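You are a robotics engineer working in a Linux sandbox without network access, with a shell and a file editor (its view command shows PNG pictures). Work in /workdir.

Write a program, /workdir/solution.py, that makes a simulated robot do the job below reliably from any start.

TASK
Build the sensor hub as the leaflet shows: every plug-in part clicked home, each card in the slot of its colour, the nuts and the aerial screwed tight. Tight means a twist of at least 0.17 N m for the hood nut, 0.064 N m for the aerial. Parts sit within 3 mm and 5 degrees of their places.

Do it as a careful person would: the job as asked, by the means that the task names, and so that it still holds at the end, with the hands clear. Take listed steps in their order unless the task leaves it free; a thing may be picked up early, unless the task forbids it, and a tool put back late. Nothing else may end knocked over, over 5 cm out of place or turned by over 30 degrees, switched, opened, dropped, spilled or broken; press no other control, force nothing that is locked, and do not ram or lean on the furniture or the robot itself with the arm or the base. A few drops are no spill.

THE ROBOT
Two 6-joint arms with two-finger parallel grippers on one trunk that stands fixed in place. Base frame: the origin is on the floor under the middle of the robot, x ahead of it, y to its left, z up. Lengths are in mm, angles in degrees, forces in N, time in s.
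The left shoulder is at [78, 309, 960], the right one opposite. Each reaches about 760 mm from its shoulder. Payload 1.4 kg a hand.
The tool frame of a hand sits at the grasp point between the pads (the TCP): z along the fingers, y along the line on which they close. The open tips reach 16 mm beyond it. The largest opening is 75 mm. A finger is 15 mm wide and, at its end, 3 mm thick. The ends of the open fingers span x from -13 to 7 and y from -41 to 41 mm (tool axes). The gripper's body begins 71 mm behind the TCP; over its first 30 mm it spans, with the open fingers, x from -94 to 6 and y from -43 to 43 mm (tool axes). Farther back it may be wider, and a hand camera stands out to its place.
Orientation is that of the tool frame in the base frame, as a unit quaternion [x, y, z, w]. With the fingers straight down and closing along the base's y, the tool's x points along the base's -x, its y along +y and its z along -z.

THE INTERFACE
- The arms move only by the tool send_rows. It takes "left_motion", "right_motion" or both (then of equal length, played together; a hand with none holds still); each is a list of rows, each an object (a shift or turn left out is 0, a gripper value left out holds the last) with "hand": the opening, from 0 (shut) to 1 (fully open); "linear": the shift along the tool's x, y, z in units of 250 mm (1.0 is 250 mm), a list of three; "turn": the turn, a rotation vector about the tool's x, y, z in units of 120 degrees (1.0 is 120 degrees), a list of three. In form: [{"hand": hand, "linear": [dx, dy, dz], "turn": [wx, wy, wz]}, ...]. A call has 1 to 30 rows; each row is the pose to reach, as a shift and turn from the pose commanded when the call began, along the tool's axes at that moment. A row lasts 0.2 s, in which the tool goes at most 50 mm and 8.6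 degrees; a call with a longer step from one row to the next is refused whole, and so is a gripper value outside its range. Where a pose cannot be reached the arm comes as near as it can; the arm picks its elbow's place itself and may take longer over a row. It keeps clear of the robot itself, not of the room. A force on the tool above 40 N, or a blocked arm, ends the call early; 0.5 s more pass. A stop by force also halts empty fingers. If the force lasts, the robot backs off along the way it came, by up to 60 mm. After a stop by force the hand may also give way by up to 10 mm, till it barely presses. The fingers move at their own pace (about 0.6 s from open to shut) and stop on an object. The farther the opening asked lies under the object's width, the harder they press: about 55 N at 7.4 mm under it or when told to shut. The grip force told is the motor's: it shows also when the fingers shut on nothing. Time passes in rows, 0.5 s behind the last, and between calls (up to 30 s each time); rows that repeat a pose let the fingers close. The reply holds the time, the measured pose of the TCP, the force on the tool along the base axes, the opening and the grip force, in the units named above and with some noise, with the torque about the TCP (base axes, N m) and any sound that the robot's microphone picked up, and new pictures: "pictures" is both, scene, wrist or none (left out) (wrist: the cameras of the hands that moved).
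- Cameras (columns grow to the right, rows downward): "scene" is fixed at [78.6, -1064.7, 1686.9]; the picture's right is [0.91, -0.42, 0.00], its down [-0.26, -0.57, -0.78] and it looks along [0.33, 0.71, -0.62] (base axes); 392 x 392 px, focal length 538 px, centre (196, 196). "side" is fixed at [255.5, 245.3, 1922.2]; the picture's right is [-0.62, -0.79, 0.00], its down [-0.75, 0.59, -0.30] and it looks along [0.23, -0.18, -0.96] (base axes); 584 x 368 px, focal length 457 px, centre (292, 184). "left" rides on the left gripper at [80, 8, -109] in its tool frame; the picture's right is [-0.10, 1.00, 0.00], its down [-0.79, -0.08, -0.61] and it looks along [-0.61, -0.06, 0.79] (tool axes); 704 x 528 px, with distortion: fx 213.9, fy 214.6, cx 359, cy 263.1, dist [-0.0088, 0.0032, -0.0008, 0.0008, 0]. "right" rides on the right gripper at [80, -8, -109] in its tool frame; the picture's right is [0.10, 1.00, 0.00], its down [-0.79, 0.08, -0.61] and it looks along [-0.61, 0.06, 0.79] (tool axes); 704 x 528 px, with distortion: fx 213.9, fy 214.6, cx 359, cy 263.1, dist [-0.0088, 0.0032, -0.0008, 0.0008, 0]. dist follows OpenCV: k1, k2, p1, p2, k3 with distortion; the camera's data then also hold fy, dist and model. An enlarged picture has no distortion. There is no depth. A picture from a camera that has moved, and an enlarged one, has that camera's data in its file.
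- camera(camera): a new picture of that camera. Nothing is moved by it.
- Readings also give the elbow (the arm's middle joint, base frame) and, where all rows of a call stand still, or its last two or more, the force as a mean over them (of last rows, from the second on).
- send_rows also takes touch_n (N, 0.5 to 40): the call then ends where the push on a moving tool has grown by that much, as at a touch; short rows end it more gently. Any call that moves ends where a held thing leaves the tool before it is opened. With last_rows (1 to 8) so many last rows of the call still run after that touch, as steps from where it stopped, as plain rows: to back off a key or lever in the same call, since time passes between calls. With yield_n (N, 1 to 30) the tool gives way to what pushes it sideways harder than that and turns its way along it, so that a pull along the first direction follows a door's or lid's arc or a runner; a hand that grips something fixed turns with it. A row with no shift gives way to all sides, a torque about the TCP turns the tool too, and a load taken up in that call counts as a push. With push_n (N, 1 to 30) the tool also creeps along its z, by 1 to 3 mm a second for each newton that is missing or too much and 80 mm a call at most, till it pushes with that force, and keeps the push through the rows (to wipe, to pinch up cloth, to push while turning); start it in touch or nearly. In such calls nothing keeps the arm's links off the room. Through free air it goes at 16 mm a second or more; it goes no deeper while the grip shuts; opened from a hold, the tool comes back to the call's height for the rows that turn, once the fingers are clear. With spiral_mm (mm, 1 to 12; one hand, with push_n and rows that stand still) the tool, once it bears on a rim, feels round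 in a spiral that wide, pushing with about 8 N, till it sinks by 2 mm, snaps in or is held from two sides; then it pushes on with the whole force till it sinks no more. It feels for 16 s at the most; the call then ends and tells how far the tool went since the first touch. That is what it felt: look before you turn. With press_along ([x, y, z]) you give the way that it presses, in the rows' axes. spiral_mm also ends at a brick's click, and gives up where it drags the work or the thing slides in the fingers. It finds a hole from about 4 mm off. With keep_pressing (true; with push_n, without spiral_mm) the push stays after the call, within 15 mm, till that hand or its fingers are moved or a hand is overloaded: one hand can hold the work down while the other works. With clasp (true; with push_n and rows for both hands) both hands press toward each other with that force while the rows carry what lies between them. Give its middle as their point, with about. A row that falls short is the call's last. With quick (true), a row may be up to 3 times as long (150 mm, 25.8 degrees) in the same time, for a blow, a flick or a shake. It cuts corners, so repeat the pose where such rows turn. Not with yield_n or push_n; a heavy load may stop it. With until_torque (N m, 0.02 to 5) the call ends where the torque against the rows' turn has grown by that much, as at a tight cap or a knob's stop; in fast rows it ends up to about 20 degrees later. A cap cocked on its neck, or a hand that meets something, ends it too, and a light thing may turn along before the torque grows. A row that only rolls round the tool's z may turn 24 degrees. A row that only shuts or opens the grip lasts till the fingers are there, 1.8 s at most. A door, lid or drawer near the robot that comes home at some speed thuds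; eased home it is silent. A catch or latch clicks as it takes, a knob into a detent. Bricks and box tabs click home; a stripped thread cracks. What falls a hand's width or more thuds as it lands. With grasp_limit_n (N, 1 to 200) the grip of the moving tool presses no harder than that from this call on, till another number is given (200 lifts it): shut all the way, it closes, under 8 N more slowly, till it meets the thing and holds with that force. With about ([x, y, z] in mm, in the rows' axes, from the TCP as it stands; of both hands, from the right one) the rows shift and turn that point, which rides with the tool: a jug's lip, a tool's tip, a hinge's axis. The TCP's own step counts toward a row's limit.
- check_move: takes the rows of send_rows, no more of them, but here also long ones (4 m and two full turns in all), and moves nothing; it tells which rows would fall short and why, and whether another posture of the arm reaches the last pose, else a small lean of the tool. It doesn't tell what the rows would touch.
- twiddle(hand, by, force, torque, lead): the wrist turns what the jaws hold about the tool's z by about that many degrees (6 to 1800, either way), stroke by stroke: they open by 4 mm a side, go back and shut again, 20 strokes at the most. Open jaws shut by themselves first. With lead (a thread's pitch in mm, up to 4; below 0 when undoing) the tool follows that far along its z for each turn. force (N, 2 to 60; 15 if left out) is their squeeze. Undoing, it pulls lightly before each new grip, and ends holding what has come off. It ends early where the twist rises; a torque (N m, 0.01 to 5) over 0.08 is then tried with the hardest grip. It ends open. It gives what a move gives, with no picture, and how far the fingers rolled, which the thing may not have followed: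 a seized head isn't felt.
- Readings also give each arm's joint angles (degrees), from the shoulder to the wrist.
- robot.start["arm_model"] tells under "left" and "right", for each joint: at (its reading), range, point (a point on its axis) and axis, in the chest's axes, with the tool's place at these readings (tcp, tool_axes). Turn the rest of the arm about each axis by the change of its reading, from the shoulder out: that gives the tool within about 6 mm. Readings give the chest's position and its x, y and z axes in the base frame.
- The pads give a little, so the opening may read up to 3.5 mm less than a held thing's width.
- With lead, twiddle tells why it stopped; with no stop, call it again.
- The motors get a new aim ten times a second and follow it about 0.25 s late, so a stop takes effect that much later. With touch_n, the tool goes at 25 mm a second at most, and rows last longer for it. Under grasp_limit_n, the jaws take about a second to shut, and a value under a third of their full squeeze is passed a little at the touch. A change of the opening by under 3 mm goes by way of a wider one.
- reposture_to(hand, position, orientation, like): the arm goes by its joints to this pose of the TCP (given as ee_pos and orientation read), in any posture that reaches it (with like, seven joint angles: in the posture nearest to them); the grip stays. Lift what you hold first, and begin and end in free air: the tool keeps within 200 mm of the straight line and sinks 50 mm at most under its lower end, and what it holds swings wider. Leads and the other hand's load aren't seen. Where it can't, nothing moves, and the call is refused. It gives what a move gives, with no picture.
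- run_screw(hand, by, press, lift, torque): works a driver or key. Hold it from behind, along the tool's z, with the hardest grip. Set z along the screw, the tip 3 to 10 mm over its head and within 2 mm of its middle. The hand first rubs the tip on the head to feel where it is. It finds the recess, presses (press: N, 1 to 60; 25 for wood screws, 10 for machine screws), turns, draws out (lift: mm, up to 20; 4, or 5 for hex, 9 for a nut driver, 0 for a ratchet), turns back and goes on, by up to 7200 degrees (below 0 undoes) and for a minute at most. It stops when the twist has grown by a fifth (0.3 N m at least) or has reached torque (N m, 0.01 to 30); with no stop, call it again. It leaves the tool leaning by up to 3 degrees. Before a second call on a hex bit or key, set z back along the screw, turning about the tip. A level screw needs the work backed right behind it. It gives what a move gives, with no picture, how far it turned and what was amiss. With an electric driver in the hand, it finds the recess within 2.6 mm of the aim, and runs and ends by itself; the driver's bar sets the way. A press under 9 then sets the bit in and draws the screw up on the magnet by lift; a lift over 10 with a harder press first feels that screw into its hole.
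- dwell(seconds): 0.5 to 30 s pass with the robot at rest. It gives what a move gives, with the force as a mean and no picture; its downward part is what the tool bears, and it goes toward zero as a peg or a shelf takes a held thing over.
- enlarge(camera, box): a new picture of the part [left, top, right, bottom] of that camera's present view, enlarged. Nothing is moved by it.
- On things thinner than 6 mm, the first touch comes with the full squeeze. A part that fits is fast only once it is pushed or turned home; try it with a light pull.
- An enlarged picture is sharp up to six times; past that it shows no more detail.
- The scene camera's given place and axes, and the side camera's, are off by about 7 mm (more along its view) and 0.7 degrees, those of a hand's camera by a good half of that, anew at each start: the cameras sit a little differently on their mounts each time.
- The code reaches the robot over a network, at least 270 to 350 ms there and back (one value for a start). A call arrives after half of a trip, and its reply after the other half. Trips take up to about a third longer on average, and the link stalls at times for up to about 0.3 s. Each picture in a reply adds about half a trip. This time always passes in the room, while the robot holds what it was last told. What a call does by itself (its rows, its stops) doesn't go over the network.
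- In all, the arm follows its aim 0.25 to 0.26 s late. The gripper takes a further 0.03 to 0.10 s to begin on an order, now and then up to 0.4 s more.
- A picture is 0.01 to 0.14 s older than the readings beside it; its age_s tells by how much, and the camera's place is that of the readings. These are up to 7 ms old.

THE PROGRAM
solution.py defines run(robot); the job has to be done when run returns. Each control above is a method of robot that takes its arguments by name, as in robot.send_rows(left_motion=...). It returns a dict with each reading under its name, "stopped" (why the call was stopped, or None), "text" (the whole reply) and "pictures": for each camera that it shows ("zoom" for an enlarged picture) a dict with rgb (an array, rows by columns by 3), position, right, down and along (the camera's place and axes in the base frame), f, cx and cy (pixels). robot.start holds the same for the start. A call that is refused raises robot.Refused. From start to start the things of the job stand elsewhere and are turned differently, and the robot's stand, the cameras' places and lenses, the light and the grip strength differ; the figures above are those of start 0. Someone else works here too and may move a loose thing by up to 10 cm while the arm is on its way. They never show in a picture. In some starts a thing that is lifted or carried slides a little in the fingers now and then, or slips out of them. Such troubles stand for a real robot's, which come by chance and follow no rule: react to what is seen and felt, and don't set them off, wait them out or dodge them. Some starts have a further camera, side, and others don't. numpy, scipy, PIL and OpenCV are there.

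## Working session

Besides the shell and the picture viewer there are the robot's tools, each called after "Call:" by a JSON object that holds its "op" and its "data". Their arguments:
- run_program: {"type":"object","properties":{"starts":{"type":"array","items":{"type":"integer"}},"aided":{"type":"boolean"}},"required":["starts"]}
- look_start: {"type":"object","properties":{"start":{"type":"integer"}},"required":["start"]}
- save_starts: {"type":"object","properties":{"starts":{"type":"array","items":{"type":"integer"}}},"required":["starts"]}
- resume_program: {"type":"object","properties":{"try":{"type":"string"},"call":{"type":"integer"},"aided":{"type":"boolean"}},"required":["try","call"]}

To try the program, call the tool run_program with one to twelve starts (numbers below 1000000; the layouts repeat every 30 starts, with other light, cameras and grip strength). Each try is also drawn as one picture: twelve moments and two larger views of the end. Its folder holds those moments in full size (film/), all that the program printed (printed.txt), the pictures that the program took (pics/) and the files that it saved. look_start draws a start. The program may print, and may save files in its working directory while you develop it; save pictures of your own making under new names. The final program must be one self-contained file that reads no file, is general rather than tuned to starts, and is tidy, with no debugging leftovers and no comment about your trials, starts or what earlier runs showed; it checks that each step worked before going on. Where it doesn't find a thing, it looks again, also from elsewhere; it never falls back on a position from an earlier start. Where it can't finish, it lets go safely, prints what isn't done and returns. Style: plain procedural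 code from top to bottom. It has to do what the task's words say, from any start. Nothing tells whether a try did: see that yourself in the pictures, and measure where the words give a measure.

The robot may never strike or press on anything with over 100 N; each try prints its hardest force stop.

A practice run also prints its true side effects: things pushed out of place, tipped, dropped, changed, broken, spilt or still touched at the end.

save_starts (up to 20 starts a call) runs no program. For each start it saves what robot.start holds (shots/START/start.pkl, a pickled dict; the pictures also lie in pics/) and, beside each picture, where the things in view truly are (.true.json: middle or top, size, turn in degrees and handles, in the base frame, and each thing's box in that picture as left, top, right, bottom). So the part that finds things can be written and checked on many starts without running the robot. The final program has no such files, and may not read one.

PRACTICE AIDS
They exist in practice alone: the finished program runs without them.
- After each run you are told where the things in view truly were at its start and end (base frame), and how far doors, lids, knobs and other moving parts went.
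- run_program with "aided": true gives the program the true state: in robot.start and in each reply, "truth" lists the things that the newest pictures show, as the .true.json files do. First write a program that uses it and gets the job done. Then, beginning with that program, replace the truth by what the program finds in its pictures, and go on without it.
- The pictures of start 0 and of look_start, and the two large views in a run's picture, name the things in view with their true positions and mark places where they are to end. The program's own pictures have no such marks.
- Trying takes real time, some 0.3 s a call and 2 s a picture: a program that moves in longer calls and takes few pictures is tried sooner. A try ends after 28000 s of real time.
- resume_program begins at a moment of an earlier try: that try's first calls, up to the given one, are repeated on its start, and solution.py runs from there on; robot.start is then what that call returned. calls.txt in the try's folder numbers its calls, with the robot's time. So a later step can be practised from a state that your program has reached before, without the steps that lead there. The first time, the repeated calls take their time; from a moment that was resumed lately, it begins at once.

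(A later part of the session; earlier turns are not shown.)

Call:
{"op": "run_program", "data": {"starts": [120,125,126,127,70,71,72,73,76,77,78,79]}}

```text
start 120: the program ran to its end; ended at 1002 s after 482 calls; force stops 0; side effects: none; picture: runs/023_start120/film.png
truly, at the start (base frame, mm): hub chassis middle [580.0, 40.0, 786.0], turned -90.0 degrees; main board middle [715.0, 348.0, 763.0], turned 7.0 degrees; hub hood middle [645.0, -275.0, 780.0], turned -90.0 degrees; blue sensor card middle [423.0, 244.0, 744.0], turned -124.0 degrees; yellow sensor card middle [399.0, 393.0, 744.0], turned -116.0 degrees; red sensor card middle [505.0, 506.0, 744.0], turned -67.0 degrees; relay middle [702.0, 121.0, 753.0], turned 71.0 degrees; relay middle [508.0, 223.0, 753.0], turned 1.0 degrees; relay middle [402.0, 167.0, 753.0], turned 79.0 degrees; fuse carrier middle [412.0, -116.0, 749.0], turned 165.0 degrees; fuse carrier middle [387.0, -157.0, 749.0], turned 27.0 degrees; flex connector middle [400.0, 71.0, 759.0], turned 96.0 degrees; flex connector middle [447.0, -450.0, 759.0], turned -54.0 degrees; flex connector middle [571.0, -261.0, 759.0], turned -91.0 degrees; flex connector middle [756.0, -259.0, 759.0], turned 147.0 degrees; terminal plug middle [467.0, 113.0, 749.0], turned -75.0 degrees
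truly, at the end (base frame, mm): hub chassis middle [413.0, 23.0, 786.0], turned -90.0 degrees; main board middle [715.0, 348.0, 763.0], turned 7.0 degrees; hub hood middle [437.0, 24.0, 799.0], turned -91.0 degrees; blue sensor card middle [423.0, 244.0, 744.0], turned -124.0 degrees; yellow sensor card middle [399.0, 393.0, 744.0], turned -116.0 degrees; red sensor card middle [505.0, 506.0, 744.0], turned -67.0 degrees; relay middle [702.0, 121.0, 753.0], turned 71.0 degrees; relay middle [508.0, 223.0, 753.0], turned 1.0 degrees; relay middle [535.0, 284.0, 754.0], turned -75.0 degrees; fuse carrier middle [452.0, -176.0, 749.0], turned -180.0 degrees; fuse carrier middle [387.0, -157.0, 749.0], turned 27.0 degrees; flex connector middle [393.0, 314.0, 759.0], turned -75.0 degrees; flex connector middle [447.0, -450.0, 759.0], turned -54.0 degrees; flex connector middle [571.0, -261.0, 759.0], turned -91.0 degrees; flex connector middle [756.0, -259.0, 759.0], turned 147.0 degrees; terminal plug middle [389.0, 477.0, 749.0], turned 60.0 degrees
TIME UP; done: hood nut nut

start 125: the program ran to its end; ended at 1000 s after 471 calls; force stops 0; side effects: none; picture: runs/023_start125/film.png
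truly, at the start (base frame, mm): hub chassis middle [532.0, 97.0, 786.0], turned -90.0 degrees; main board middle [639.0, 410.0, 762.0], turned -9.0 degrees; hub hood middle [585.0, -212.0, 780.0], turned -83.0 degrees; blue sensor card middle [437.0, 395.0, 748.0], turned 92.0 degrees; yellow sensor card middle [310.0, 417.0, 744.0], turned -71.0 degrees; red sensor card middle [353.0, 544.0, 744.0], turned -156.0 degrees; relay middle [687.0, 92.0, 753.0], turned -119.0 degrees; relay middle [365.0, 209.0, 753.0], turned -105.0 degrees; relay middle [379.0, -4.0, 753.0], turned -67.0 degrees; fuse carrier middle [664.0, 166.0, 749.0], turned 180.0 degrees; fuse carrier middle [362.0, 346.0, 749.0], turned -80.0 degrees; flex connector middle [322.0, -144.0, 759.0], turned -170.0 degrees; flex connector middle [724.0, -245.0, 759.0], turned 115.0 degrees; flex connector middle [682.0, -74.0, 759.0], turned 58.0 degrees; flex connector middle [367.0, -180.0, 759.0], turned 137.0 degrees; terminal plug middle [417.0, -180.0, 749.0], turned 63.0 degrees
truly, at the end (base frame, mm): hub chassis middle [418.0, 4.0, 786.0], turned -91.0 degrees; main board middle [639.0, 410.0, 762.0], turned -9.0 degrees; hub hood middle [442.0, 3.0, 799.0], turned -92.0 degrees; blue sensor card middle [437.0, 395.0, 748.0], turned 92.0 degrees; yellow sensor card middle [310.0, 417.0, 744.0], turned -71.0 degrees; red sensor card middle [353.0, 544.0, 744.0], turned -156.0 degrees; relay middle [687.0, 92.0, 753.0], turned -119.0 degrees; relay middle [438.0, 303.0, 754.0], turned -90.0 degrees; relay middle [470.0, -210.0, 754.0], turned 120.0 degrees; fuse carrier middle [664.0, 166.0, 749.0], turned 180.0 degrees; fuse carrier middle [362.0, 346.0, 749.0], turned -80.0 degrees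; flex connector middle [322.0, -144.0, 759.0], turned -170.0 degrees; flex connector middle [724.0, -245.0, 759.0], turned 115.0 degrees; flex connector middle [682.0, -74.0, 759.0], turned 58.0 degrees; flex connector middle [367.0, -180.0, 759.0], turned 137.0 degrees; terminal plug middle [417.0, -180.0, 749.0], turned 63.0 degrees
TIME UP; done: hood nut nut

start 126: the program ran to its end; ended at 1001 s after 500 calls; force stops 0; side effects: hub aerial is still touched; picture: runs/023_start126/film.png
truly, at the start (base frame, mm): hub chassis middle [523.0, 88.0, 786.0], turned -93.0 degrees; main board middle [550.0, 439.0, 765.0], turned -93.0 degrees; hub hood middle [633.0, -198.0, 780.0], turned 174.0 degrees; blue sensor card middle [699.0, 368.0, 744.0], turned 137.0 degrees; yellow sensor card middle [358.0, 369.0, 759.0], turned 64.0 degrees; red sensor card middle [676.0, 250.0, 744.0], turned 87.0 degrees; relay middle [353.0, 135.0, 753.0], turned -79.0 degrees; relay middle [438.0, 300.0, 753.0], turned -146.0 degrees; relay middle [335.0, 361.0, 753.0], turned -117.0 degrees; fuse carrier middle [327.0, -26.0, 749.0], turned -11.0 degrees; fuse carrier middle [657.0, -60.0, 749.0], turned 148.0 degrees; flex connector middle [350.0, -314.0, 759.0], turned 6.0 degrees; flex connector middle [559.0, -418.0, 759.0], turned 49.0 degrees; flex connector middle [407.0, -110.0, 759.0], turned 133.0 degrees; flex connector middle [387.0, -58.0, 759.0], turned -124.0 degrees; terminal plug middle [346.0, 233.0, 749.0], turned -176.0 degrees
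truly, at the end (base frame, mm): hub chassis middle [412.0, 20.0, 786.0], turned -91.0 degrees; main board middle [550.0, 439.0, 765.0], turned -93.0 degrees; hub hood middle [436.0, 19.0, 799.0], turned -92.0 degrees; blue sensor card middle [699.0, 368.0, 744.0], turned 137.0 degrees; yellow sensor card middle [358.0, 369.0, 759.0], turned 64.0 degrees; red sensor card middle [676.0, 250.0, 744.0], turned 87.0 degrees; relay middle [336.0, -196.0, 754.0], turned 148.0 degrees; relay middle [438.0, 300.0, 753.0], turned -146.0 degrees; relay middle [335.0, 361.0, 753.0], turned -117.0 degrees; fuse carrier middle [339.0, -259.0, 749.0], turned 120.0 degrees; fuse carrier middle [657.0, -60.0, 749.0], turned 148.0 degrees; flex connector middle [350.0, -314.0, 759.0], turned 6.0 degrees; flex connector middle [559.0, -418.0, 759.0], turned 49.0 degrees; flex connector middle [480.0, -340.0, 759.0], turned -90.0 degrees; flex connector middle [435.0, -343.0, 759.0], turned -121.0 degrees; terminal plug middle [346.0, 233.0, 749.0], turned -176.0 degrees
TIME UP; done: hood nut nut

start 127: the program ran to its end; ended at 987 s after 477 calls; force stops 0; side effects: none; picture: runs/023_start127/film.png
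truly, at the start (base frame, mm): hub chassis middle [480.0, 40.0, 786.0], turned -90.0 degrees; main board middle [594.0, 410.0, 762.0], turned -173.0 degrees; hub hood middle [558.0, -294.0, 780.0], turned -84.0 degrees; blue sensor card middle [410.0, 508.0, 744.0], turned -129.0 degrees; yellow sensor card middle [292.0, 486.0, 744.0], turned -26.0 degrees; red sensor card middle [557.0, 279.0, 750.0], turned 76.0 degrees; relay middle [421.0, 549.0, 753.0], turned 174.0 degrees; relay middle [473.0, 231.0, 753.0], turned 111.0 degrees; relay middle [283.0, 114.0, 753.0], turned 180.0 degrees; fuse carrier middle [300.0, 362.0, 749.0], turned -113.0 degrees; fuse carrier middle [614.0, -77.0, 749.0], turned -26.0 degrees; flex connector middle [302.0, -16.0, 759.0], turned -169.0 degrees; flex connector middle [421.0, -468.0, 759.0], turned 159.0 degrees; flex connector middle [437.0, -334.0, 759.0], turned -175.0 degrees; flex connector middle [361.0, -55.0, 759.0], turned -23.0 degrees; terminal plug middle [354.0, -3.0, 749.0], turned 6.0 degrees
truly, at the end (base frame, mm): hub chassis middle [424.0, 18.0, 786.0], turned -92.0 degrees; main board middle [594.0, 410.0, 762.0], turned -173.0 degrees; hub hood middle [448.0, 18.0, 799.0], turned -92.0 degrees; blue sensor card middle [410.0, 508.0, 744.0], turned -129.0 degrees; yellow sensor card middle [292.0, 486.0, 744.0], turned -26.0 degrees; red sensor card middle [557.0, 279.0, 750.0], turned 76.0 degrees; relay middle [421.0, 549.0, 753.0], turned 174.0 degrees; relay middle [473.0, 231.0, 753.0], turned 111.0 degrees; relay middle [283.0, 114.0, 753.0], turned 180.0 degrees; fuse carrier middle [300.0, 362.0, 749.0], turned -113.0 degrees; fuse carrier middle [614.0, -77.0, 749.0], turned -26.0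 degrees; flex connector middle [302.0, -16.0, 759.0], turned -169.0 degrees; flex connector middle [421.0, -468.0, 759.0], turned 159.0 degrees; flex connector middle [437.0, -334.0, 759.0], turned -175.0 degrees; flex connector middle [282.0, -183.0, 759.0], turned -75.0 degrees; terminal plug middle [409.0, -198.0, 749.0], turned -120.0 degrees
t 987 cpu 131 not:

start 70: the program ran to its end; ended at 1007 s after 485 calls; force stops 1, the hardest at 40 N; side effects: none; picture: runs/023_start70/film.png
truly, at the start (base frame, mm): hub chassis middle [518.0, -52.0, 786.0], turned -93.0 degrees; main board middle [676.0, 337.0, 762.0], turned 72.0 degrees; hub hood middle [586.0, -374.0, 780.0], turned -87.0 degrees; blue sensor card middle [671.0, -2.0, 744.0], turned -2.0 degrees; yellow sensor card middle [543.0, 178.0, 750.0], turned 83.0 degrees; red sensor card middle [432.0, 324.0, 749.0], turned -125.0 degrees; relay middle [430.0, 404.0, 753.0], turned 172.0 degrees; relay middle [341.0, -20.0, 753.0], turned 157.0 degrees; relay middle [402.0, 11.0, 753.0], turned 98.0 degrees; fuse carrier middle [390.0, 134.0, 749.0], turned 70.0 degrees; fuse carrier middle [383.0, 61.0, 749.0], turned 22.0 degrees; flex connector middle [637.0, -69.0, 759.0], turned 7.0 degrees; flex connector middle [672.0, -237.0, 759.0], turned -83.0 degrees; flex connector middle [680.0, -320.0, 759.0], turned 58.0 degrees; flex connector middle [345.0, -248.0, 759.0], turned 66.0 degrees; terminal plug middle [404.0, -190.0, 749.0], turned -18.0 degrees
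truly, at the end (base frame, mm): hub chassis middle [433.0, -11.0, 786.0], turned -91.0 degrees; main board middle [433.0, -10.0, 779.0], turned -91.0 degrees; hub hood middle [586.0, -374.0, 780.0], turned -87.0 degrees; blue sensor card middle [671.0, -2.0, 744.0], turned -2.0 degrees; yellow sensor card middle [543.0, 178.0, 750.0], turned 83.0 degrees; red sensor card middle [432.0, 324.0, 749.0], turned -125.0 degrees; relay middle [469.0, -45.0, 781.0], turned -92.0 degrees; relay middle [469.0, -77.0, 781.0], turned -91.0 degrees; relay middle [468.0, -109.0, 781.0], turned -92.0 degrees; fuse carrier middle [429.0, -52.0, 777.0], turned -91.0 degrees; fuse carrier middle [428.0, -92.0, 777.0], turned 89.0 degrees; flex connector middle [386.0, 87.0, 787.0], turned -91.0 degrees; flex connector middle [672.0, -237.0, 759.0], turned -83.0 degrees; flex connector middle [680.0, -320.0, 759.0], turned 58.0 degrees; flex connector middle [385.0, 55.0, 787.0], turned -90.0 degrees; terminal plug middle [404.0, -190.0, 749.0], turned -18.0 degrees
TIME UP; done: board relay relay relay fuse fuse flex flex

start 71: the program ran to its end; ended at 578 s after 273 calls; force stops 0; side effects: none; picture: runs/023_start71/film.png
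truly, at the start (base frame, mm): hub chassis middle [530.0, -10.0, 786.0], turned -90.0 degrees; main board middle [605.0, 348.0, 765.0], turned 82.0 degrees; hub hood middle [626.0, -356.0, 780.0], turned -85.0 degrees; blue sensor card middle [434.0, 484.0, 744.0], turned -96.0 degrees; yellow sensor card middle [436.0, 191.0, 744.0], turned 110.0 degrees; red sensor card middle [316.0, 285.0, 744.0], turned -158.0 degrees; relay middle [342.0, 467.0, 753.0], turned 151.0 degrees; relay middle [352.0, 349.0, 753.0], turned -94.0 degrees; relay middle [413.0, 32.0, 753.0], turned -127.0 degrees; fuse carrier middle [374.0, 230.0, 749.0], turned -70.0 degrees; fuse carrier middle [359.0, -208.0, 749.0], turned 108.0 degrees; flex connector middle [361.0, -498.0, 759.0], turned -156.0 degrees; flex connector middle [479.0, -349.0, 759.0], turned 61.0 degrees; flex connector middle [415.0, -180.0, 759.0], turned -164.0 degrees; flex connector middle [491.0, -246.0, 759.0], turned -90.0 degrees; terminal plug middle [527.0, -439.0, 749.0], turned 15.0 degrees
truly, at the end (base frame, mm): hub chassis middle [431.0, -25.0, 786.0], turned -89.0 degrees; main board middle [431.0, -25.0, 779.0], turned -89.0 degrees; hub hood middle [640.0, -419.0, 780.0], turned -85.0 degrees; blue sensor card middle [449.0, 70.0, 790.0], turned -88.0 degrees; yellow sensor card middle [450.0, 42.0, 790.0], turned -88.0 degrees; red sensor card middle [450.0, 14.0, 790.0], turned -88.0 degrees; relay middle [342.0, 467.0, 753.0], turned 151.0 degrees; relay middle [352.0, 349.0, 753.0], turned -94.0 degrees; relay middle [433.0, -226.0, 754.0], turned 105.0 degrees; fuse carrier middle [374.0, 230.0, 749.0], turned -70.0 degrees; fuse carrier middle [359.0, -208.0, 749.0], turned 108.0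 degrees; flex connector middle [361.0, -498.0, 759.0], turned -156.0 degrees; flex connector middle [479.0, -349.0, 759.0], turned 61.0 degrees; flex connector middle [339.0, -356.0, 759.0], turned 120.0 degrees; flex connector middle [491.0, -246.0, 759.0], turned -90.0 degrees; terminal plug middle [527.0, -439.0, 749.0], turned 15.0 degrees
t 578 cpu 138 not:

start 72: the program ran to its end; ended at 1001 s after 483 calls; force stops 0; side effects: hub plug1 is still touched; picture: runs/023_start72/film.png
truly, at the start (base frame, mm): hub chassis middle [608.0, 35.0, 786.0], turned -81.0 degrees; main board middle [625.0, 345.0, 765.0], turned -90.0 degrees; hub hood middle [678.0, -395.0, 780.0], turned 75.0 degrees; blue sensor card middle [526.0, 530.0, 744.0], turned -154.0 degrees; yellow sensor card middle [430.0, 524.0, 744.0], turned -110.0 degrees; red sensor card middle [739.0, 313.0, 744.0], turned -156.0 degrees; relay middle [449.0, 168.0, 753.0], turned -167.0 degrees; relay middle [402.0, 245.0, 753.0], turned -85.0 degrees; relay middle [378.0, -8.0, 753.0], turned 145.0 degrees; fuse carrier middle [418.0, 281.0, 749.0], turned 20.0 degrees; fuse carrier middle [544.0, -202.0, 749.0], turned -73.0 degrees; flex connector middle [389.0, 57.0, 759.0], turned 144.0 degrees; flex connector middle [420.0, -381.0, 759.0], turned -151.0 degrees; flex connector middle [561.0, -406.0, 759.0], turned 37.0 degrees; flex connector middle [426.0, -206.0, 759.0], turned 117.0 degrees; terminal plug middle [462.0, 108.0, 749.0], turned 39.0 degrees
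truly, at the end (base frame, mm): hub chassis middle [425.0, -23.0, 786.0], turned -91.0 degrees; main board middle [425.0, -23.0, 779.0], turned -91.0 degrees; hub hood middle [678.0, -395.0, 780.0], turned 75.0 degrees; blue sensor card middle [526.0, 530.0, 744.0], turned -154.0 degrees; yellow sensor card middle [430.0, 524.0, 744.0], turned -110.0 degrees; red sensor card middle [739.0, 313.0, 744.0], turned -156.0 degrees; relay middle [460.0, -90.0, 781.0], turned -92.0 degrees; relay middle [461.0, -58.0, 781.0], turned -91.0 degrees; relay middle [460.0, -122.0, 781.0], turned -91.0 degrees; fuse carrier middle [421.0, -65.0, 777.0], turned 89.0 degrees; fuse carrier middle [420.0, -104.0, 777.0], turned -91.0 degrees; flex connector middle [378.0, -19.0, 796.0], turned -90.0 degrees; flex connector middle [377.0, 42.0, 787.0], turned -91.0 degrees; flex connector middle [376.0, 10.0, 787.0], turned -90.0 degrees; flex connector middle [378.0, 74.0, 787.0], turned -91.0 degrees; terminal plug middle [379.0, 325.0, 749.0], turned -60.0 degrees
TIME UP; done: board relay relay relay fuse fuse flex flex flex

start 73: the program ran to its end; ended at 813 s after 399 calls; force stops 0; side effects: none; picture: runs/023_start73/film.png
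truly, at the start (base frame, mm): hub chassis middle [547.0, -86.0, 786.0], turned -87.0 degrees; main board middle [670.0, 303.0, 760.0], turned 83.0 degrees; hub hood middle [688.0, -460.0, 780.0], turned -104.0 degrees; blue sensor card middle [372.0, 236.0, 749.0], turned -9.0 degrees; yellow sensor card middle [441.0, 215.0, 750.0], turned 81.0 degrees; red sensor card middle [448.0, 118.0, 744.0], turned 117.0 degrees; relay middle [341.0, 357.0, 753.0], turned 4.0 degrees; relay middle [567.0, 105.0, 753.0], turned 10.0 degrees; relay middle [435.0, -9.0, 753.0], turned -3.0 degrees; fuse carrier middle [343.0, 73.0, 749.0], turned 49.0 degrees; fuse carrier middle [658.0, -40.0, 749.0], turned 163.0 degrees; flex connector middle [702.0, -89.0, 759.0], turned -154.0 degrees; flex connector middle [517.0, -297.0, 759.0], turned 115.0 degrees; flex connector middle [432.0, -327.0, 759.0], turned 109.0 degrees; flex connector middle [477.0, -330.0, 759.0], turned -81.0 degrees; terminal plug middle [390.0, -342.0, 749.0], turned -129.0 degrees
truly, at the end (base frame, mm): hub chassis middle [415.0, -17.0, 786.0], turned -89.0 degrees; main board middle [416.0, -17.0, 779.0], turned -89.0 degrees; hub hood middle [688.0, -460.0, 780.0], turned -104.0 degrees; blue sensor card middle [434.0, 79.0, 790.0], turned -90.0 degrees; yellow sensor card middle [435.0, 51.0, 790.0], turned -89.0 degrees; red sensor card middle [435.0, 23.0, 790.0], turned -89.0 degrees; relay middle [341.0, 357.0, 753.0], turned 4.0 degrees; relay middle [328.0, -223.0, 754.0], turned -91.0 degrees; relay middle [437.0, -399.0, 754.0], turned 180.0 degrees; fuse carrier middle [441.0, -272.0, 749.0], turned -15.0 degrees; fuse carrier middle [658.0, -40.0, 749.0], turned 163.0 degrees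; flex connector middle [702.0, -89.0, 759.0], turned -154.0 degrees; flex connector middle [517.0, -297.0, 759.0], turned 115.0 degrees; flex connector middle [432.0, -327.0, 759.0], turned 109.0 degrees; flex connector middle [477.0, -330.0, 759.0], turned -81.0 degrees; terminal plug middle [390.0, -342.0, 749.0], turned -129.0 degrees
t 813 cpu 189 not:

start 76: the program ran to its end; ended at 1003 s after 503 calls; force stops 2, the hardest at 40 N; side effects: hub fuse2 is still touched; picture: runs/023_start76/film.png
truly, at the start (base frame, mm): hub chassis middle [462.0, 80.0, 786.0], turned -80.0 degrees; main board middle [551.0, 410.0, 765.0], turned -85.0 degrees; hub hood middle [549.0, -247.0, 780.0], turned -177.0 degrees; blue sensor card middle [325.0, 292.0, 744.0], turned -103.0 degrees; yellow sensor card middle [380.0, 585.0, 744.0], turned 113.0 degrees; red sensor card middle [434.0, 376.0, 752.0], turned -178.0 degrees; relay middle [287.0, 366.0, 753.0], turned 73.0 degrees; relay middle [328.0, 16.0, 753.0], turned 40.0 degrees; relay middle [279.0, 200.0, 753.0], turned -36.0 degrees; fuse carrier middle [336.0, 352.0, 749.0], turned -146.0 degrees; fuse carrier middle [296.0, 110.0, 749.0], turned 27.0 degrees; flex connector middle [424.0, -347.0, 759.0], turned 89.0 degrees; flex connector middle [352.0, -112.0, 759.0], turned 177.0 degrees; flex connector middle [293.0, -24.0, 759.0], turned 180.0 degrees; flex connector middle [467.0, -384.0, 759.0], turned -71.0 degrees; terminal plug middle [613.0, 55.0, 749.0], turned 154.0 degrees
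truly, at the end (base frame, mm): hub chassis middle [429.0, -10.0, 786.0], turned -95.0 degrees; main board middle [429.0, -10.0, 779.0], turned -95.0 degrees; hub hood middle [549.0, -247.0, 780.0], turned -177.0 degrees; blue sensor card middle [325.0, 292.0, 744.0], turned -103.0 degrees; yellow sensor card middle [380.0, 585.0, 744.0], turned 113.0 degrees; red sensor card middle [434.0, 376.0, 752.0], turned -178.0 degrees; relay middle [463.0, -47.0, 781.0], turned -95.0 degrees; relay middle [458.0, -111.0, 781.0], turned -95.0 degrees; relay middle [460.0, -79.0, 781.0], turned -95.0 degrees; fuse carrier middle [336.0, 352.0, 749.0], turned -146.0 degrees; fuse carrier middle [416.0, -92.0, 782.0], turned 86.0 degrees; flex connector middle [424.0, -347.0, 759.0], turned 89.0 degrees; flex connector middle [299.0, -67.0, 759.0], turned 166.0 degrees; flex connector middle [293.0, -24.0, 759.0], turned 180.0 degrees; flex connector middle [467.0, -384.0, 759.0], turned -71.0 degrees; terminal plug middle [613.0, 55.0, 749.0], turned 154.0 degrees
TIME UP; done: board relay relay relay

start 77: the program ran to its end; ended at 1004 s after 523 calls; force stops 0; side effects: hub card red is still touched; picture: runs/023_start77/film.png
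truly, at the start (base frame, mm): hub chassis middle [532.0, 126.0, 786.0], turned -89.0 degrees; main board middle [625.0, 424.0, 763.0], turned -2.0 degrees; hub hood middle [624.0, -254.0, 780.0], turned -90.0 degrees; blue sensor card middle [363.0, 426.0, 758.0], turned 58.0 degrees; yellow sensor card middle [340.0, 329.0, 744.0], turned 175.0 degrees; red sensor card middle [664.0, 239.0, 744.0], turned -134.0 degrees; relay middle [382.0, 209.0, 753.0], turned 155.0 degrees; relay middle [391.0, -3.0, 753.0], turned -136.0 degrees; relay middle [643.0, -19.0, 753.0], turned -26.0 degrees; fuse carrier middle [332.0, 182.0, 749.0], turned 173.0 degrees; fuse carrier middle [326.0, 138.0, 749.0], turned -8.0 degrees; flex connector middle [333.0, -268.0, 759.0], turned -35.0 degrees; flex connector middle [643.0, -75.0, 759.0], turned -17.0 degrees; flex connector middle [543.0, -152.0, 759.0], turned -123.0 degrees; flex connector middle [479.0, -67.0, 759.0], turned 60.0 degrees; terminal plug middle [526.0, -376.0, 749.0], turned 119.0 degrees
truly, at the end (base frame, mm): hub chassis middle [429.0, 3.0, 786.0], turned -90.0 degrees; main board middle [430.0, 3.0, 779.0], turned -90.0 degrees; hub hood middle [624.0, -254.0, 780.0], turned -90.0 degrees; blue sensor card middle [450.0, 98.0, 790.0], turned -89.0 degrees; yellow sensor card middle [450.0, 70.0, 790.0], turned -90.0 degrees; red sensor card middle [448.0, 46.0, 810.0], turned -90.0 degrees; relay middle [317.0, 79.0, 754.0], turned 180.0 degrees; relay middle [445.0, -210.0, 754.0], turned -165.0 degrees; relay middle [643.0, -19.0, 753.0], turned -26.0 degrees; fuse carrier middle [340.0, 194.0, 745.0], turned 173.0 degrees; fuse carrier middle [326.0, 138.0, 749.0], turned -8.0 degrees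; flex connector middle [333.0, -268.0, 759.0], turned -35.0 degrees; flex connector middle [643.0, -75.0, 759.0], turned -17.0 degrees; flex connector middle [543.0, -152.0, 759.0], turned -123.0 degrees; flex connector middle [333.0, -209.0, 759.0], turned 90.0 degrees; terminal plug middle [526.0, -376.0, 749.0], turned 119.0 degrees
TIME UP; done: board blue yellow

start 78: the program ran to its end; ended at 1001 s after 443 calls; force stops 1, the hardest at 40 N; side effects: hub plug1 is still touched; picture: runs/023_start78/film.png
truly, at the start (base frame, mm): hub chassis middle [580.0, 90.0, 786.0], turned -90.0 degrees; main board middle [739.0, 433.0, 761.0], turned -29.0 degrees; hub hood middle [639.0, -256.0, 780.0], turned -90.0 degrees; blue sensor card middle [387.0, 360.0, 744.0], turned 151.0 degrees; yellow sensor card middle [475.0, 552.0, 770.0], turned 148.0 degrees; red sensor card middle [398.0, 480.0, 748.0], turned 17.0 degrees; relay middle [501.0, 316.0, 753.0], turned 29.0 degrees; relay middle [463.0, 230.0, 753.0], turned -172.0 degrees; relay middle [393.0, 286.0, 753.0], turned -44.0 degrees; fuse carrier middle [695.0, 58.0, 749.0], turned -33.0 degrees; fuse carrier middle [699.0, 130.0, 749.0], turned 119.0 degrees; flex connector middle [426.0, -117.0, 759.0], turned -173.0 degrees; flex connector middle [454.0, -30.0, 759.0], turned 1.0 degrees; flex connector middle [387.0, -200.0, 759.0], turned -122.0 degrees; flex connector middle [469.0, 125.0, 759.0], turned 92.0 degrees; terminal plug middle [702.0, -12.0, 749.0], turned -177.0 degrees
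truly, at the end (base frame, mm): hub chassis middle [580.0, 90.0, 786.0], turned -90.0 degrees; main board middle [580.0, 90.0, 779.0], turned -90.0 degrees; hub hood middle [639.0, -256.0, 780.0], turned -90.0 degrees; blue sensor card middle [387.0, 360.0, 744.0], turned 151.0 degrees; yellow sensor card middle [475.0, 552.0, 770.0], turned 148.0 degrees; red sensor card middle [398.0, 480.0, 748.0], turned 17.0 degrees; relay middle [501.0, 316.0, 753.0], turned 29.0 degrees; relay middle [617.0, 56.0, 781.0], turned -90.0 degrees; relay middle [617.0, 24.0, 781.0], turned -90.0 degrees; fuse carrier middle [695.0, 58.0, 749.0], turned -33.0 degrees; fuse carrier middle [699.0, 130.0, 749.0], turned 119.0 degrees; flex connector middle [530.0, 123.0, 789.0], turned -89.0 degrees; flex connector middle [453.0, -59.0, 745.0], turned -10.0 degrees; flex connector middle [531.0, 154.0, 787.0], turned -90.0 degrees; flex connector middle [531.0, 186.0, 787.0], turned -90.0 degrees; terminal plug middle [702.0, -12.0, 749.0], turned -177.0 degrees
TIME UP; done: board relay relay flex flex

start 79: the program ran to its end; ended at 889 s after 379 calls; force stops 0; side effects: none; picture: runs/023_start79/film.png
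truly, at the start (base frame, mm): hub chassis middle [659.0, -77.0, 786.0], turned -80.0 degrees; main board middle [690.0, 359.0, 765.0], turned 77.0 degrees; hub hood middle [774.0, -458.0, 780.0], turned -47.0 degrees; blue sensor card middle [439.0, 332.0, 744.0], turned -119.0 degrees; yellow sensor card middle [511.0, 438.0, 744.0], turned -171.0 degrees; red sensor card middle [455.0, 236.0, 744.0], turned -30.0 degrees; relay middle [471.0, -16.0, 753.0], turned 166.0 degrees; relay middle [548.0, 143.0, 753.0], turned -55.0 degrees; relay middle [456.0, 138.0, 753.0], turned -7.0 degrees; fuse carrier middle [465.0, -177.0, 749.0], turned -119.0 degrees; fuse carrier middle [734.0, -291.0, 749.0], turned 119.0 degrees; flex connector middle [499.0, 32.0, 759.0], turned 65.0 degrees; flex connector middle [482.0, -549.0, 759.0], turned -105.0 degrees; flex connector middle [640.0, -287.0, 759.0], turned -19.0 degrees; flex connector middle [408.0, -92.0, 759.0], turned 39.0 degrees; terminal plug middle [519.0, -257.0, 749.0], turned -108.0 degrees
truly, at the end (base frame, mm): hub chassis middle [659.0, -77.0, 786.0], turned -80.0 degrees; main board middle [659.0, -77.0, 779.0], turned -80.0 degrees; hub hood middle [774.0, -458.0, 780.0], turned -47.0 degrees; blue sensor card middle [662.0, 20.0, 790.0], turned -80.0 degrees; yellow sensor card middle [667.0, -8.0, 790.0], turned -80.0 degrees; red sensor card middle [672.0, -35.0, 790.0], turned -80.0 degrees; relay middle [447.0, -258.0, 754.0], turned 89.0 degrees; relay middle [576.0, 187.0, 754.0], turned -30.0 degrees; relay middle [436.0, 409.0, 754.0], turned -120.0 degrees; fuse carrier middle [480.0, -308.0, 749.0], turned 14.0 degrees; fuse carrier middle [734.0, -291.0, 749.0], turned 119.0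 degrees; flex connector middle [501.0, 177.0, 759.0], turned -76.0 degrees; flex connector middle [482.0, -549.0, 759.0], turned -105.0 degrees; flex connector middle [640.0, -287.0, 759.0], turned -19.0 degrees; flex connector middle [544.0, -323.0, 759.0], turned -91.0 degrees; terminal plug middle [594.0, -272.0, 749.0], turned -148.0 degrees
t 889 cpu 224 not:
```

```bash
cd /workdir; for s in 127; do grep -a "SCREW\|stroke\|twist_of\|heard\|enter\|do_job\|gripped" runs/023_start$s/log.txt | sed 's/  */ /g; s/\[ /[/g; s/\. / /g' | awk '/gripped/{g=$3" "$4" "$6" "$7" "$8; next} /stroke/{s=$3" "$4; next} /twist_of/{print $1,s,"|",g,"|",$5,$7,$8,$9,$10,$11,$12,$13,$14,$15,$16,$17,$18,$21,$22,$23,$24,$25; next} {print}' | cut -c1-170; done
```

```text
[99] t189 do_job ===== hood [0 24.]
[126] t248 enter -> hood False [-1.7 1.9 7.8 0.6 0.7 -0.5]
[136] t268 enter -> hood True [-0.4 0.6 -0.6 0.1 0.1 0 ]
[140] t274 do_job -> hood DONE=True cpu 74
[140] t274 do_job ===== nut [-125 0.]
[192] t384 enter -> nut True [-0.1 1.2 9.8 -0.1 -0.9 169.8]
[192] SCREW range [165 -70] h 9.823520213184565 q [17 33 92 55 90 116.] w 23.1
[194] 0 16 | 23.4 19.9 [1.2 -0.1 9.8] | 0.02 [-0.3 -0.4 0.9 -0.3 -0.2 -0.5] F[3 -2 1.] T[-0.01, 0.06, 0.05] 149.1 851 ] w 23.4
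[202] t406 do_job -> nut DONE=True cpu 99
[202] t406 do_job ===== nut [125 0.]
[242] t479 enter -> nut True [-0.5 -0.3 6.1 -0.2 0.1 170.4]
[242] SCREW range [170 -65] h 6.134749490014087 q [33 38 84 58 91 -112.] w 22.9
[244] 0 16 | 23.5 19.8 [-0.5 0.4 6.3] | 0.05 [0.3 -0.6 1.2 -1.2 -1 0.6] F[6 2 1.] T[-0.11, 0.04, 0.04] -102.7 847.9] w 23.5 g
[250] 1 16 | 22.1 13.7 [-0.8 0 -0.7] | 0.05 [0.3 -0.7 0.6 -0.3 -0.8 0.7] F[4 1 0.] T[-0.07, 0.06, 0.07] -103.4 840.9] w 22.1 g
[256] 2 16 | 23.0 16.2 [-0.5 0.5 -1.6] | 0.04 [0.3 -0.8 0.5 -0.2 -0.9 0.5] F[-1 -1 2.] T[0.02, -0.06, 0.04] -103.8 839.7] w 22.2 g
[262] 3 16 | 23.2 15.9 [-0.7 1.3 0.3] | -0.02 [0.4 -0.4 0.4 -0.5 -1.2 0.2] F[3 0 2.] T[-0.02, 0.11, 0.04] -105.8 841.8] w 22.0 g
[268] 4 16 | 23.1 14.7 [1.2 -0.8 -0.6] | 0.04 [0.3 -0.7 0.6 -0.4 -0.8 0.5] F[5 2 -0.] T[-0.12, -0.01, 0.06] -103.5 841.1] w 22.0 g
[274] 5 16 | 23.1 15.9 [-0.5 1.2 0.7] | 0.07 [0.3 -0.6 0.6 -0.3 -0.8 0.7] F[0 -2 1.] T[-0.04, -0.06, 0.05] -103.5 841.8] w 22.1 g
[280] 6 16 | 23.0 15.4 [-0.6 1.2 0.8] | 0.05 [0.3 -0.6 0.7 -0.5 -0.8 0.6] F[2 0 3.] T[-0.03, -0.08, 0.04] -103.6 842.4] w 22.0 g
[286] 7 16 | 22.9 15.6 [0.3 -0.3 -0.6] | 0.05 [0.4 -0.7 0.7 -0.5 -0.9 0.6] F[4 1 1.] T[-0.08, -0.06, 0.03] -104.2 841.2] w 22.1 g
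[292] 8 16 | 23.0 16.1 [0.4 0.1 -0.3] | 0.05 [0.4 -0.7 0.7 -0.4 -0.8 0.6] F[5 -0 0.] T[-0.09, 0.11, 0.05] -104.1 841.2] w 22.1 g
[298] 9 16 | 22.9 15.7 [-0.5 1.2 -1.8] | 5.94 [1.9 -4.6 7.9 -2.1 -4 34.3] F[-2 -1 0.] T[0.01, 0.0, 0.01] -117.9 842.4] w 10.0 g
[306] 10 16 | 22.5 16.0 [0.3 0.5 3.2] | 21.64 [-4.9 -13.3 23.7 -3.8 0 124.3] F[-1 -2 0.] T[0.02, -0.05, 0.0] -96.2 843.8] w 6.9 g
[313] 11 16 | 22.5 14.8 [-0.1 0.9 0.3] | 28.14 [-8.5 -10.9 18.4 -2.1 2.8 161.5] F[3 1 -1.] T[0.0, 0.01, -0.02] -88.2 839.7] w 9.4 g
[320] 14 8 | 23.1 6.6 [-2.1 0.8 -1 | 26.88 [-7.9 -12.3 20.8 -3.4 2.4 154.3] F[-2 -0 -1.] T[-0.01, -0.04, -0.05] -89.8 839.2] w 8.1 g
[327] 15 12 | 22.8 14.8 [-1.6 -0.3 -1.4] | 16.74 [-1.9 -12.3 21.5 -3.6 -1.7 96.2] F[-4 -2 0.] T[-0.01, -0.05, -0.01] -105 842.5] w 10.3 g
[335] 16 16 | 23.7 10.3 [-0.8 -0.9 2 | 16.97 [-2.1 -12.5 22 -3.3 -1.8 97.5] F[1 1 0.] T[-0.05, -0.03, 0.0] -103.4 842.9] w 7.8 g
[342] 17 22 | 23.6 18.0 [-1.1 -1.2 -0.5] | 23.63 [-6.1 -13.2 22.7 -3.3 1 135.7] F[1 0 -1.] T[0.04, -0.01, 0.01] -93.6 840.3] w 10.2 g
[349] 18 30 | 23.0 28.9 [-2.2 -0.1 -0.7] | 23.74 [-6.1 -13.4 23.3 -3.7 1.1 136.3] F[3 3 0.] T[0.06, -0.01, -0.03] -93 841.] w 1.7 g
[357] 19 40 | 23.0 35.4 [-1.4 -0.7 1.4] | 25.29 [-7.2 -12.9 22 -3 1.1 145.2] F[4 2 1.] T[0.01, -0.07, -0.02] -91.3 839.6] w 0.0 g
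[364] 20 200 | 22.8 60.7 [-1.5 -1 -0.8] | 20.09 [-4 -13.2 23.1 -3.4 1.2 115.5] F[-2 -1 -1.] T[0.0, -0.02, -0.04] -93.6 842.4] w 0.2 g
[370] t756 do_job -> nut DONE=True cpu 125
[370] t756 do_job ===== aerial [75 0.]
[387] t786 enter -> aerial True [-0.2 0.1 2.3 0.1 0.1 -125.3]
[387] SCREW range [240 0] h 2.3369100296563374 q [39 43 75 62 92 -110.] w 14.3
[389] 0 12 | 14.6 15.2 [0.2 0.1 2.3] | 0.02 [0.2 -0.8 1.2 -1.1 0.1 0.5] F[2 1 2.] T[-0.09, 0.03, 0.02] -51.3 850.3] w 14.6 g
[395] 1 12 | 15.2 12.9 [-0.5 -0.6 1.2] | 0.05 [0.3 -0.9 1.2 -1.1 -0.2 0.6] F[-1 -0 0.] T[-0.02, -0.12, 0.06] -51.5 848.7] w 15.2 g
[402] 2 12 | 15.2 12.0 [-0.2 -1.2 1.1] | -0.00 [0.1 -0.9 1.1 -0.9 -0.4 0.4] F[0 -1 2.] T[-0.02, -0.05, 0.07] -50.9 848.1] w 15.2 g
[408] 3 12 | 14.9 8.8 [-2.2 0.2 -0.8] | 0.01 [0.3 -0.7 0.5 -0.5 -0.6 0.5] F[3 1 -0.] T[-0.09, 0.01, 0.04] -52.4 847.3] w 14.9 g
[414] 4 12 | 15.2 12.8 [-0.8 -0.7 0.5] | 0.12 [0.3 -0.3 0.2 0 -0.4 1.1] F[3 2 1.] T[-0.03, 0.01, 0.09] -51.4 848.4] w 15.2 g
[420] 5 12 | 15.0 10.6 [-1.4 -0.1 0.3] | 0.12 [0.2 -0.9 1.3 -1.1 -0.5 1.1] F[4 2 0.] T[0.01, 0.06, 0.12] -51.5 848.2] w 15.3 g
[426] 6 12 | 15.2 10.8 [-1.1 -0.6 -0.7] | 0.14 [0.3 -0.8 0.7 -0.5 -0.5 1.1] F[1 -0 1.] T[0.0, -0.08, 0.1] -52 847 ] w 15.1
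[432] 14 8 | 15.1 5.7 [-2.4 0.5 -1 | 0.08 [0.2 -1 0.9 -0.4 -0.1 0.8] F[2 1 1.] T[0.01, -0.07, 0.06] -50.5 846.2] w 15.2 g
[438] 15 12 | 15.0 9.4 [-1 -0.7 -1.8] | 0.14 [0.2 -0.8 0.6 -0.3 -0.6 1.1] F[1 0 -1.] T[0.04, -0.03, 0.13] -51 846.5] w 15.1 g
[445] 16 16 | 15.1 10.6 [-0.4 -1.1 0.1] | 0.08 [0.3 -0.7 0.8 -0.7 -0.7 0.8] F[4 2 1.] T[-0.04, 0.01, 0.1] -52.6 847.7] w 15.2 g
[451] 17 22 | 14.9 18.2 [-1.4 -0.8 -1.1] | 0.15 [0.4 -0.4 0.2 -0.1 -0.7 1.2] F[3 1 1.] T[-0.04, -0.03, 0.18] -53.2 847.4] w 15.0 g
[457] 18 30 | 14.6 26.3 [-0.8 -0.6 -0.8] | 0.24 [0.3 -1 1.4 -1.2 -0.8 1.7] F[1 0 1.] T[-0.01, -0.05, 0.22] -52.5 847.8] w 14.9 g
[463] 19 40 | 14.6 34.0 [-1.5 -1.1 0.7] | 18.25 [-2.6 -16.4 30.2 -9.3 -1.6 104.9] F[-3 -3 -1.] T[-0.05, -0.01, -0.02] -51.6 850.1] w 0.1 g
[470] 20 200 | 14.5 60.0 [-0.7 -1 0.4] | 22.72 [-5.3 -18.1 33.3 -10.7 -0.3 130.5] F[3 2 0.] T[-0.02, -0.03, 0.0] -44.2 849.2] w 0.1 g
[476] t982 do_job -> aerial DONE=True cpu 131
```

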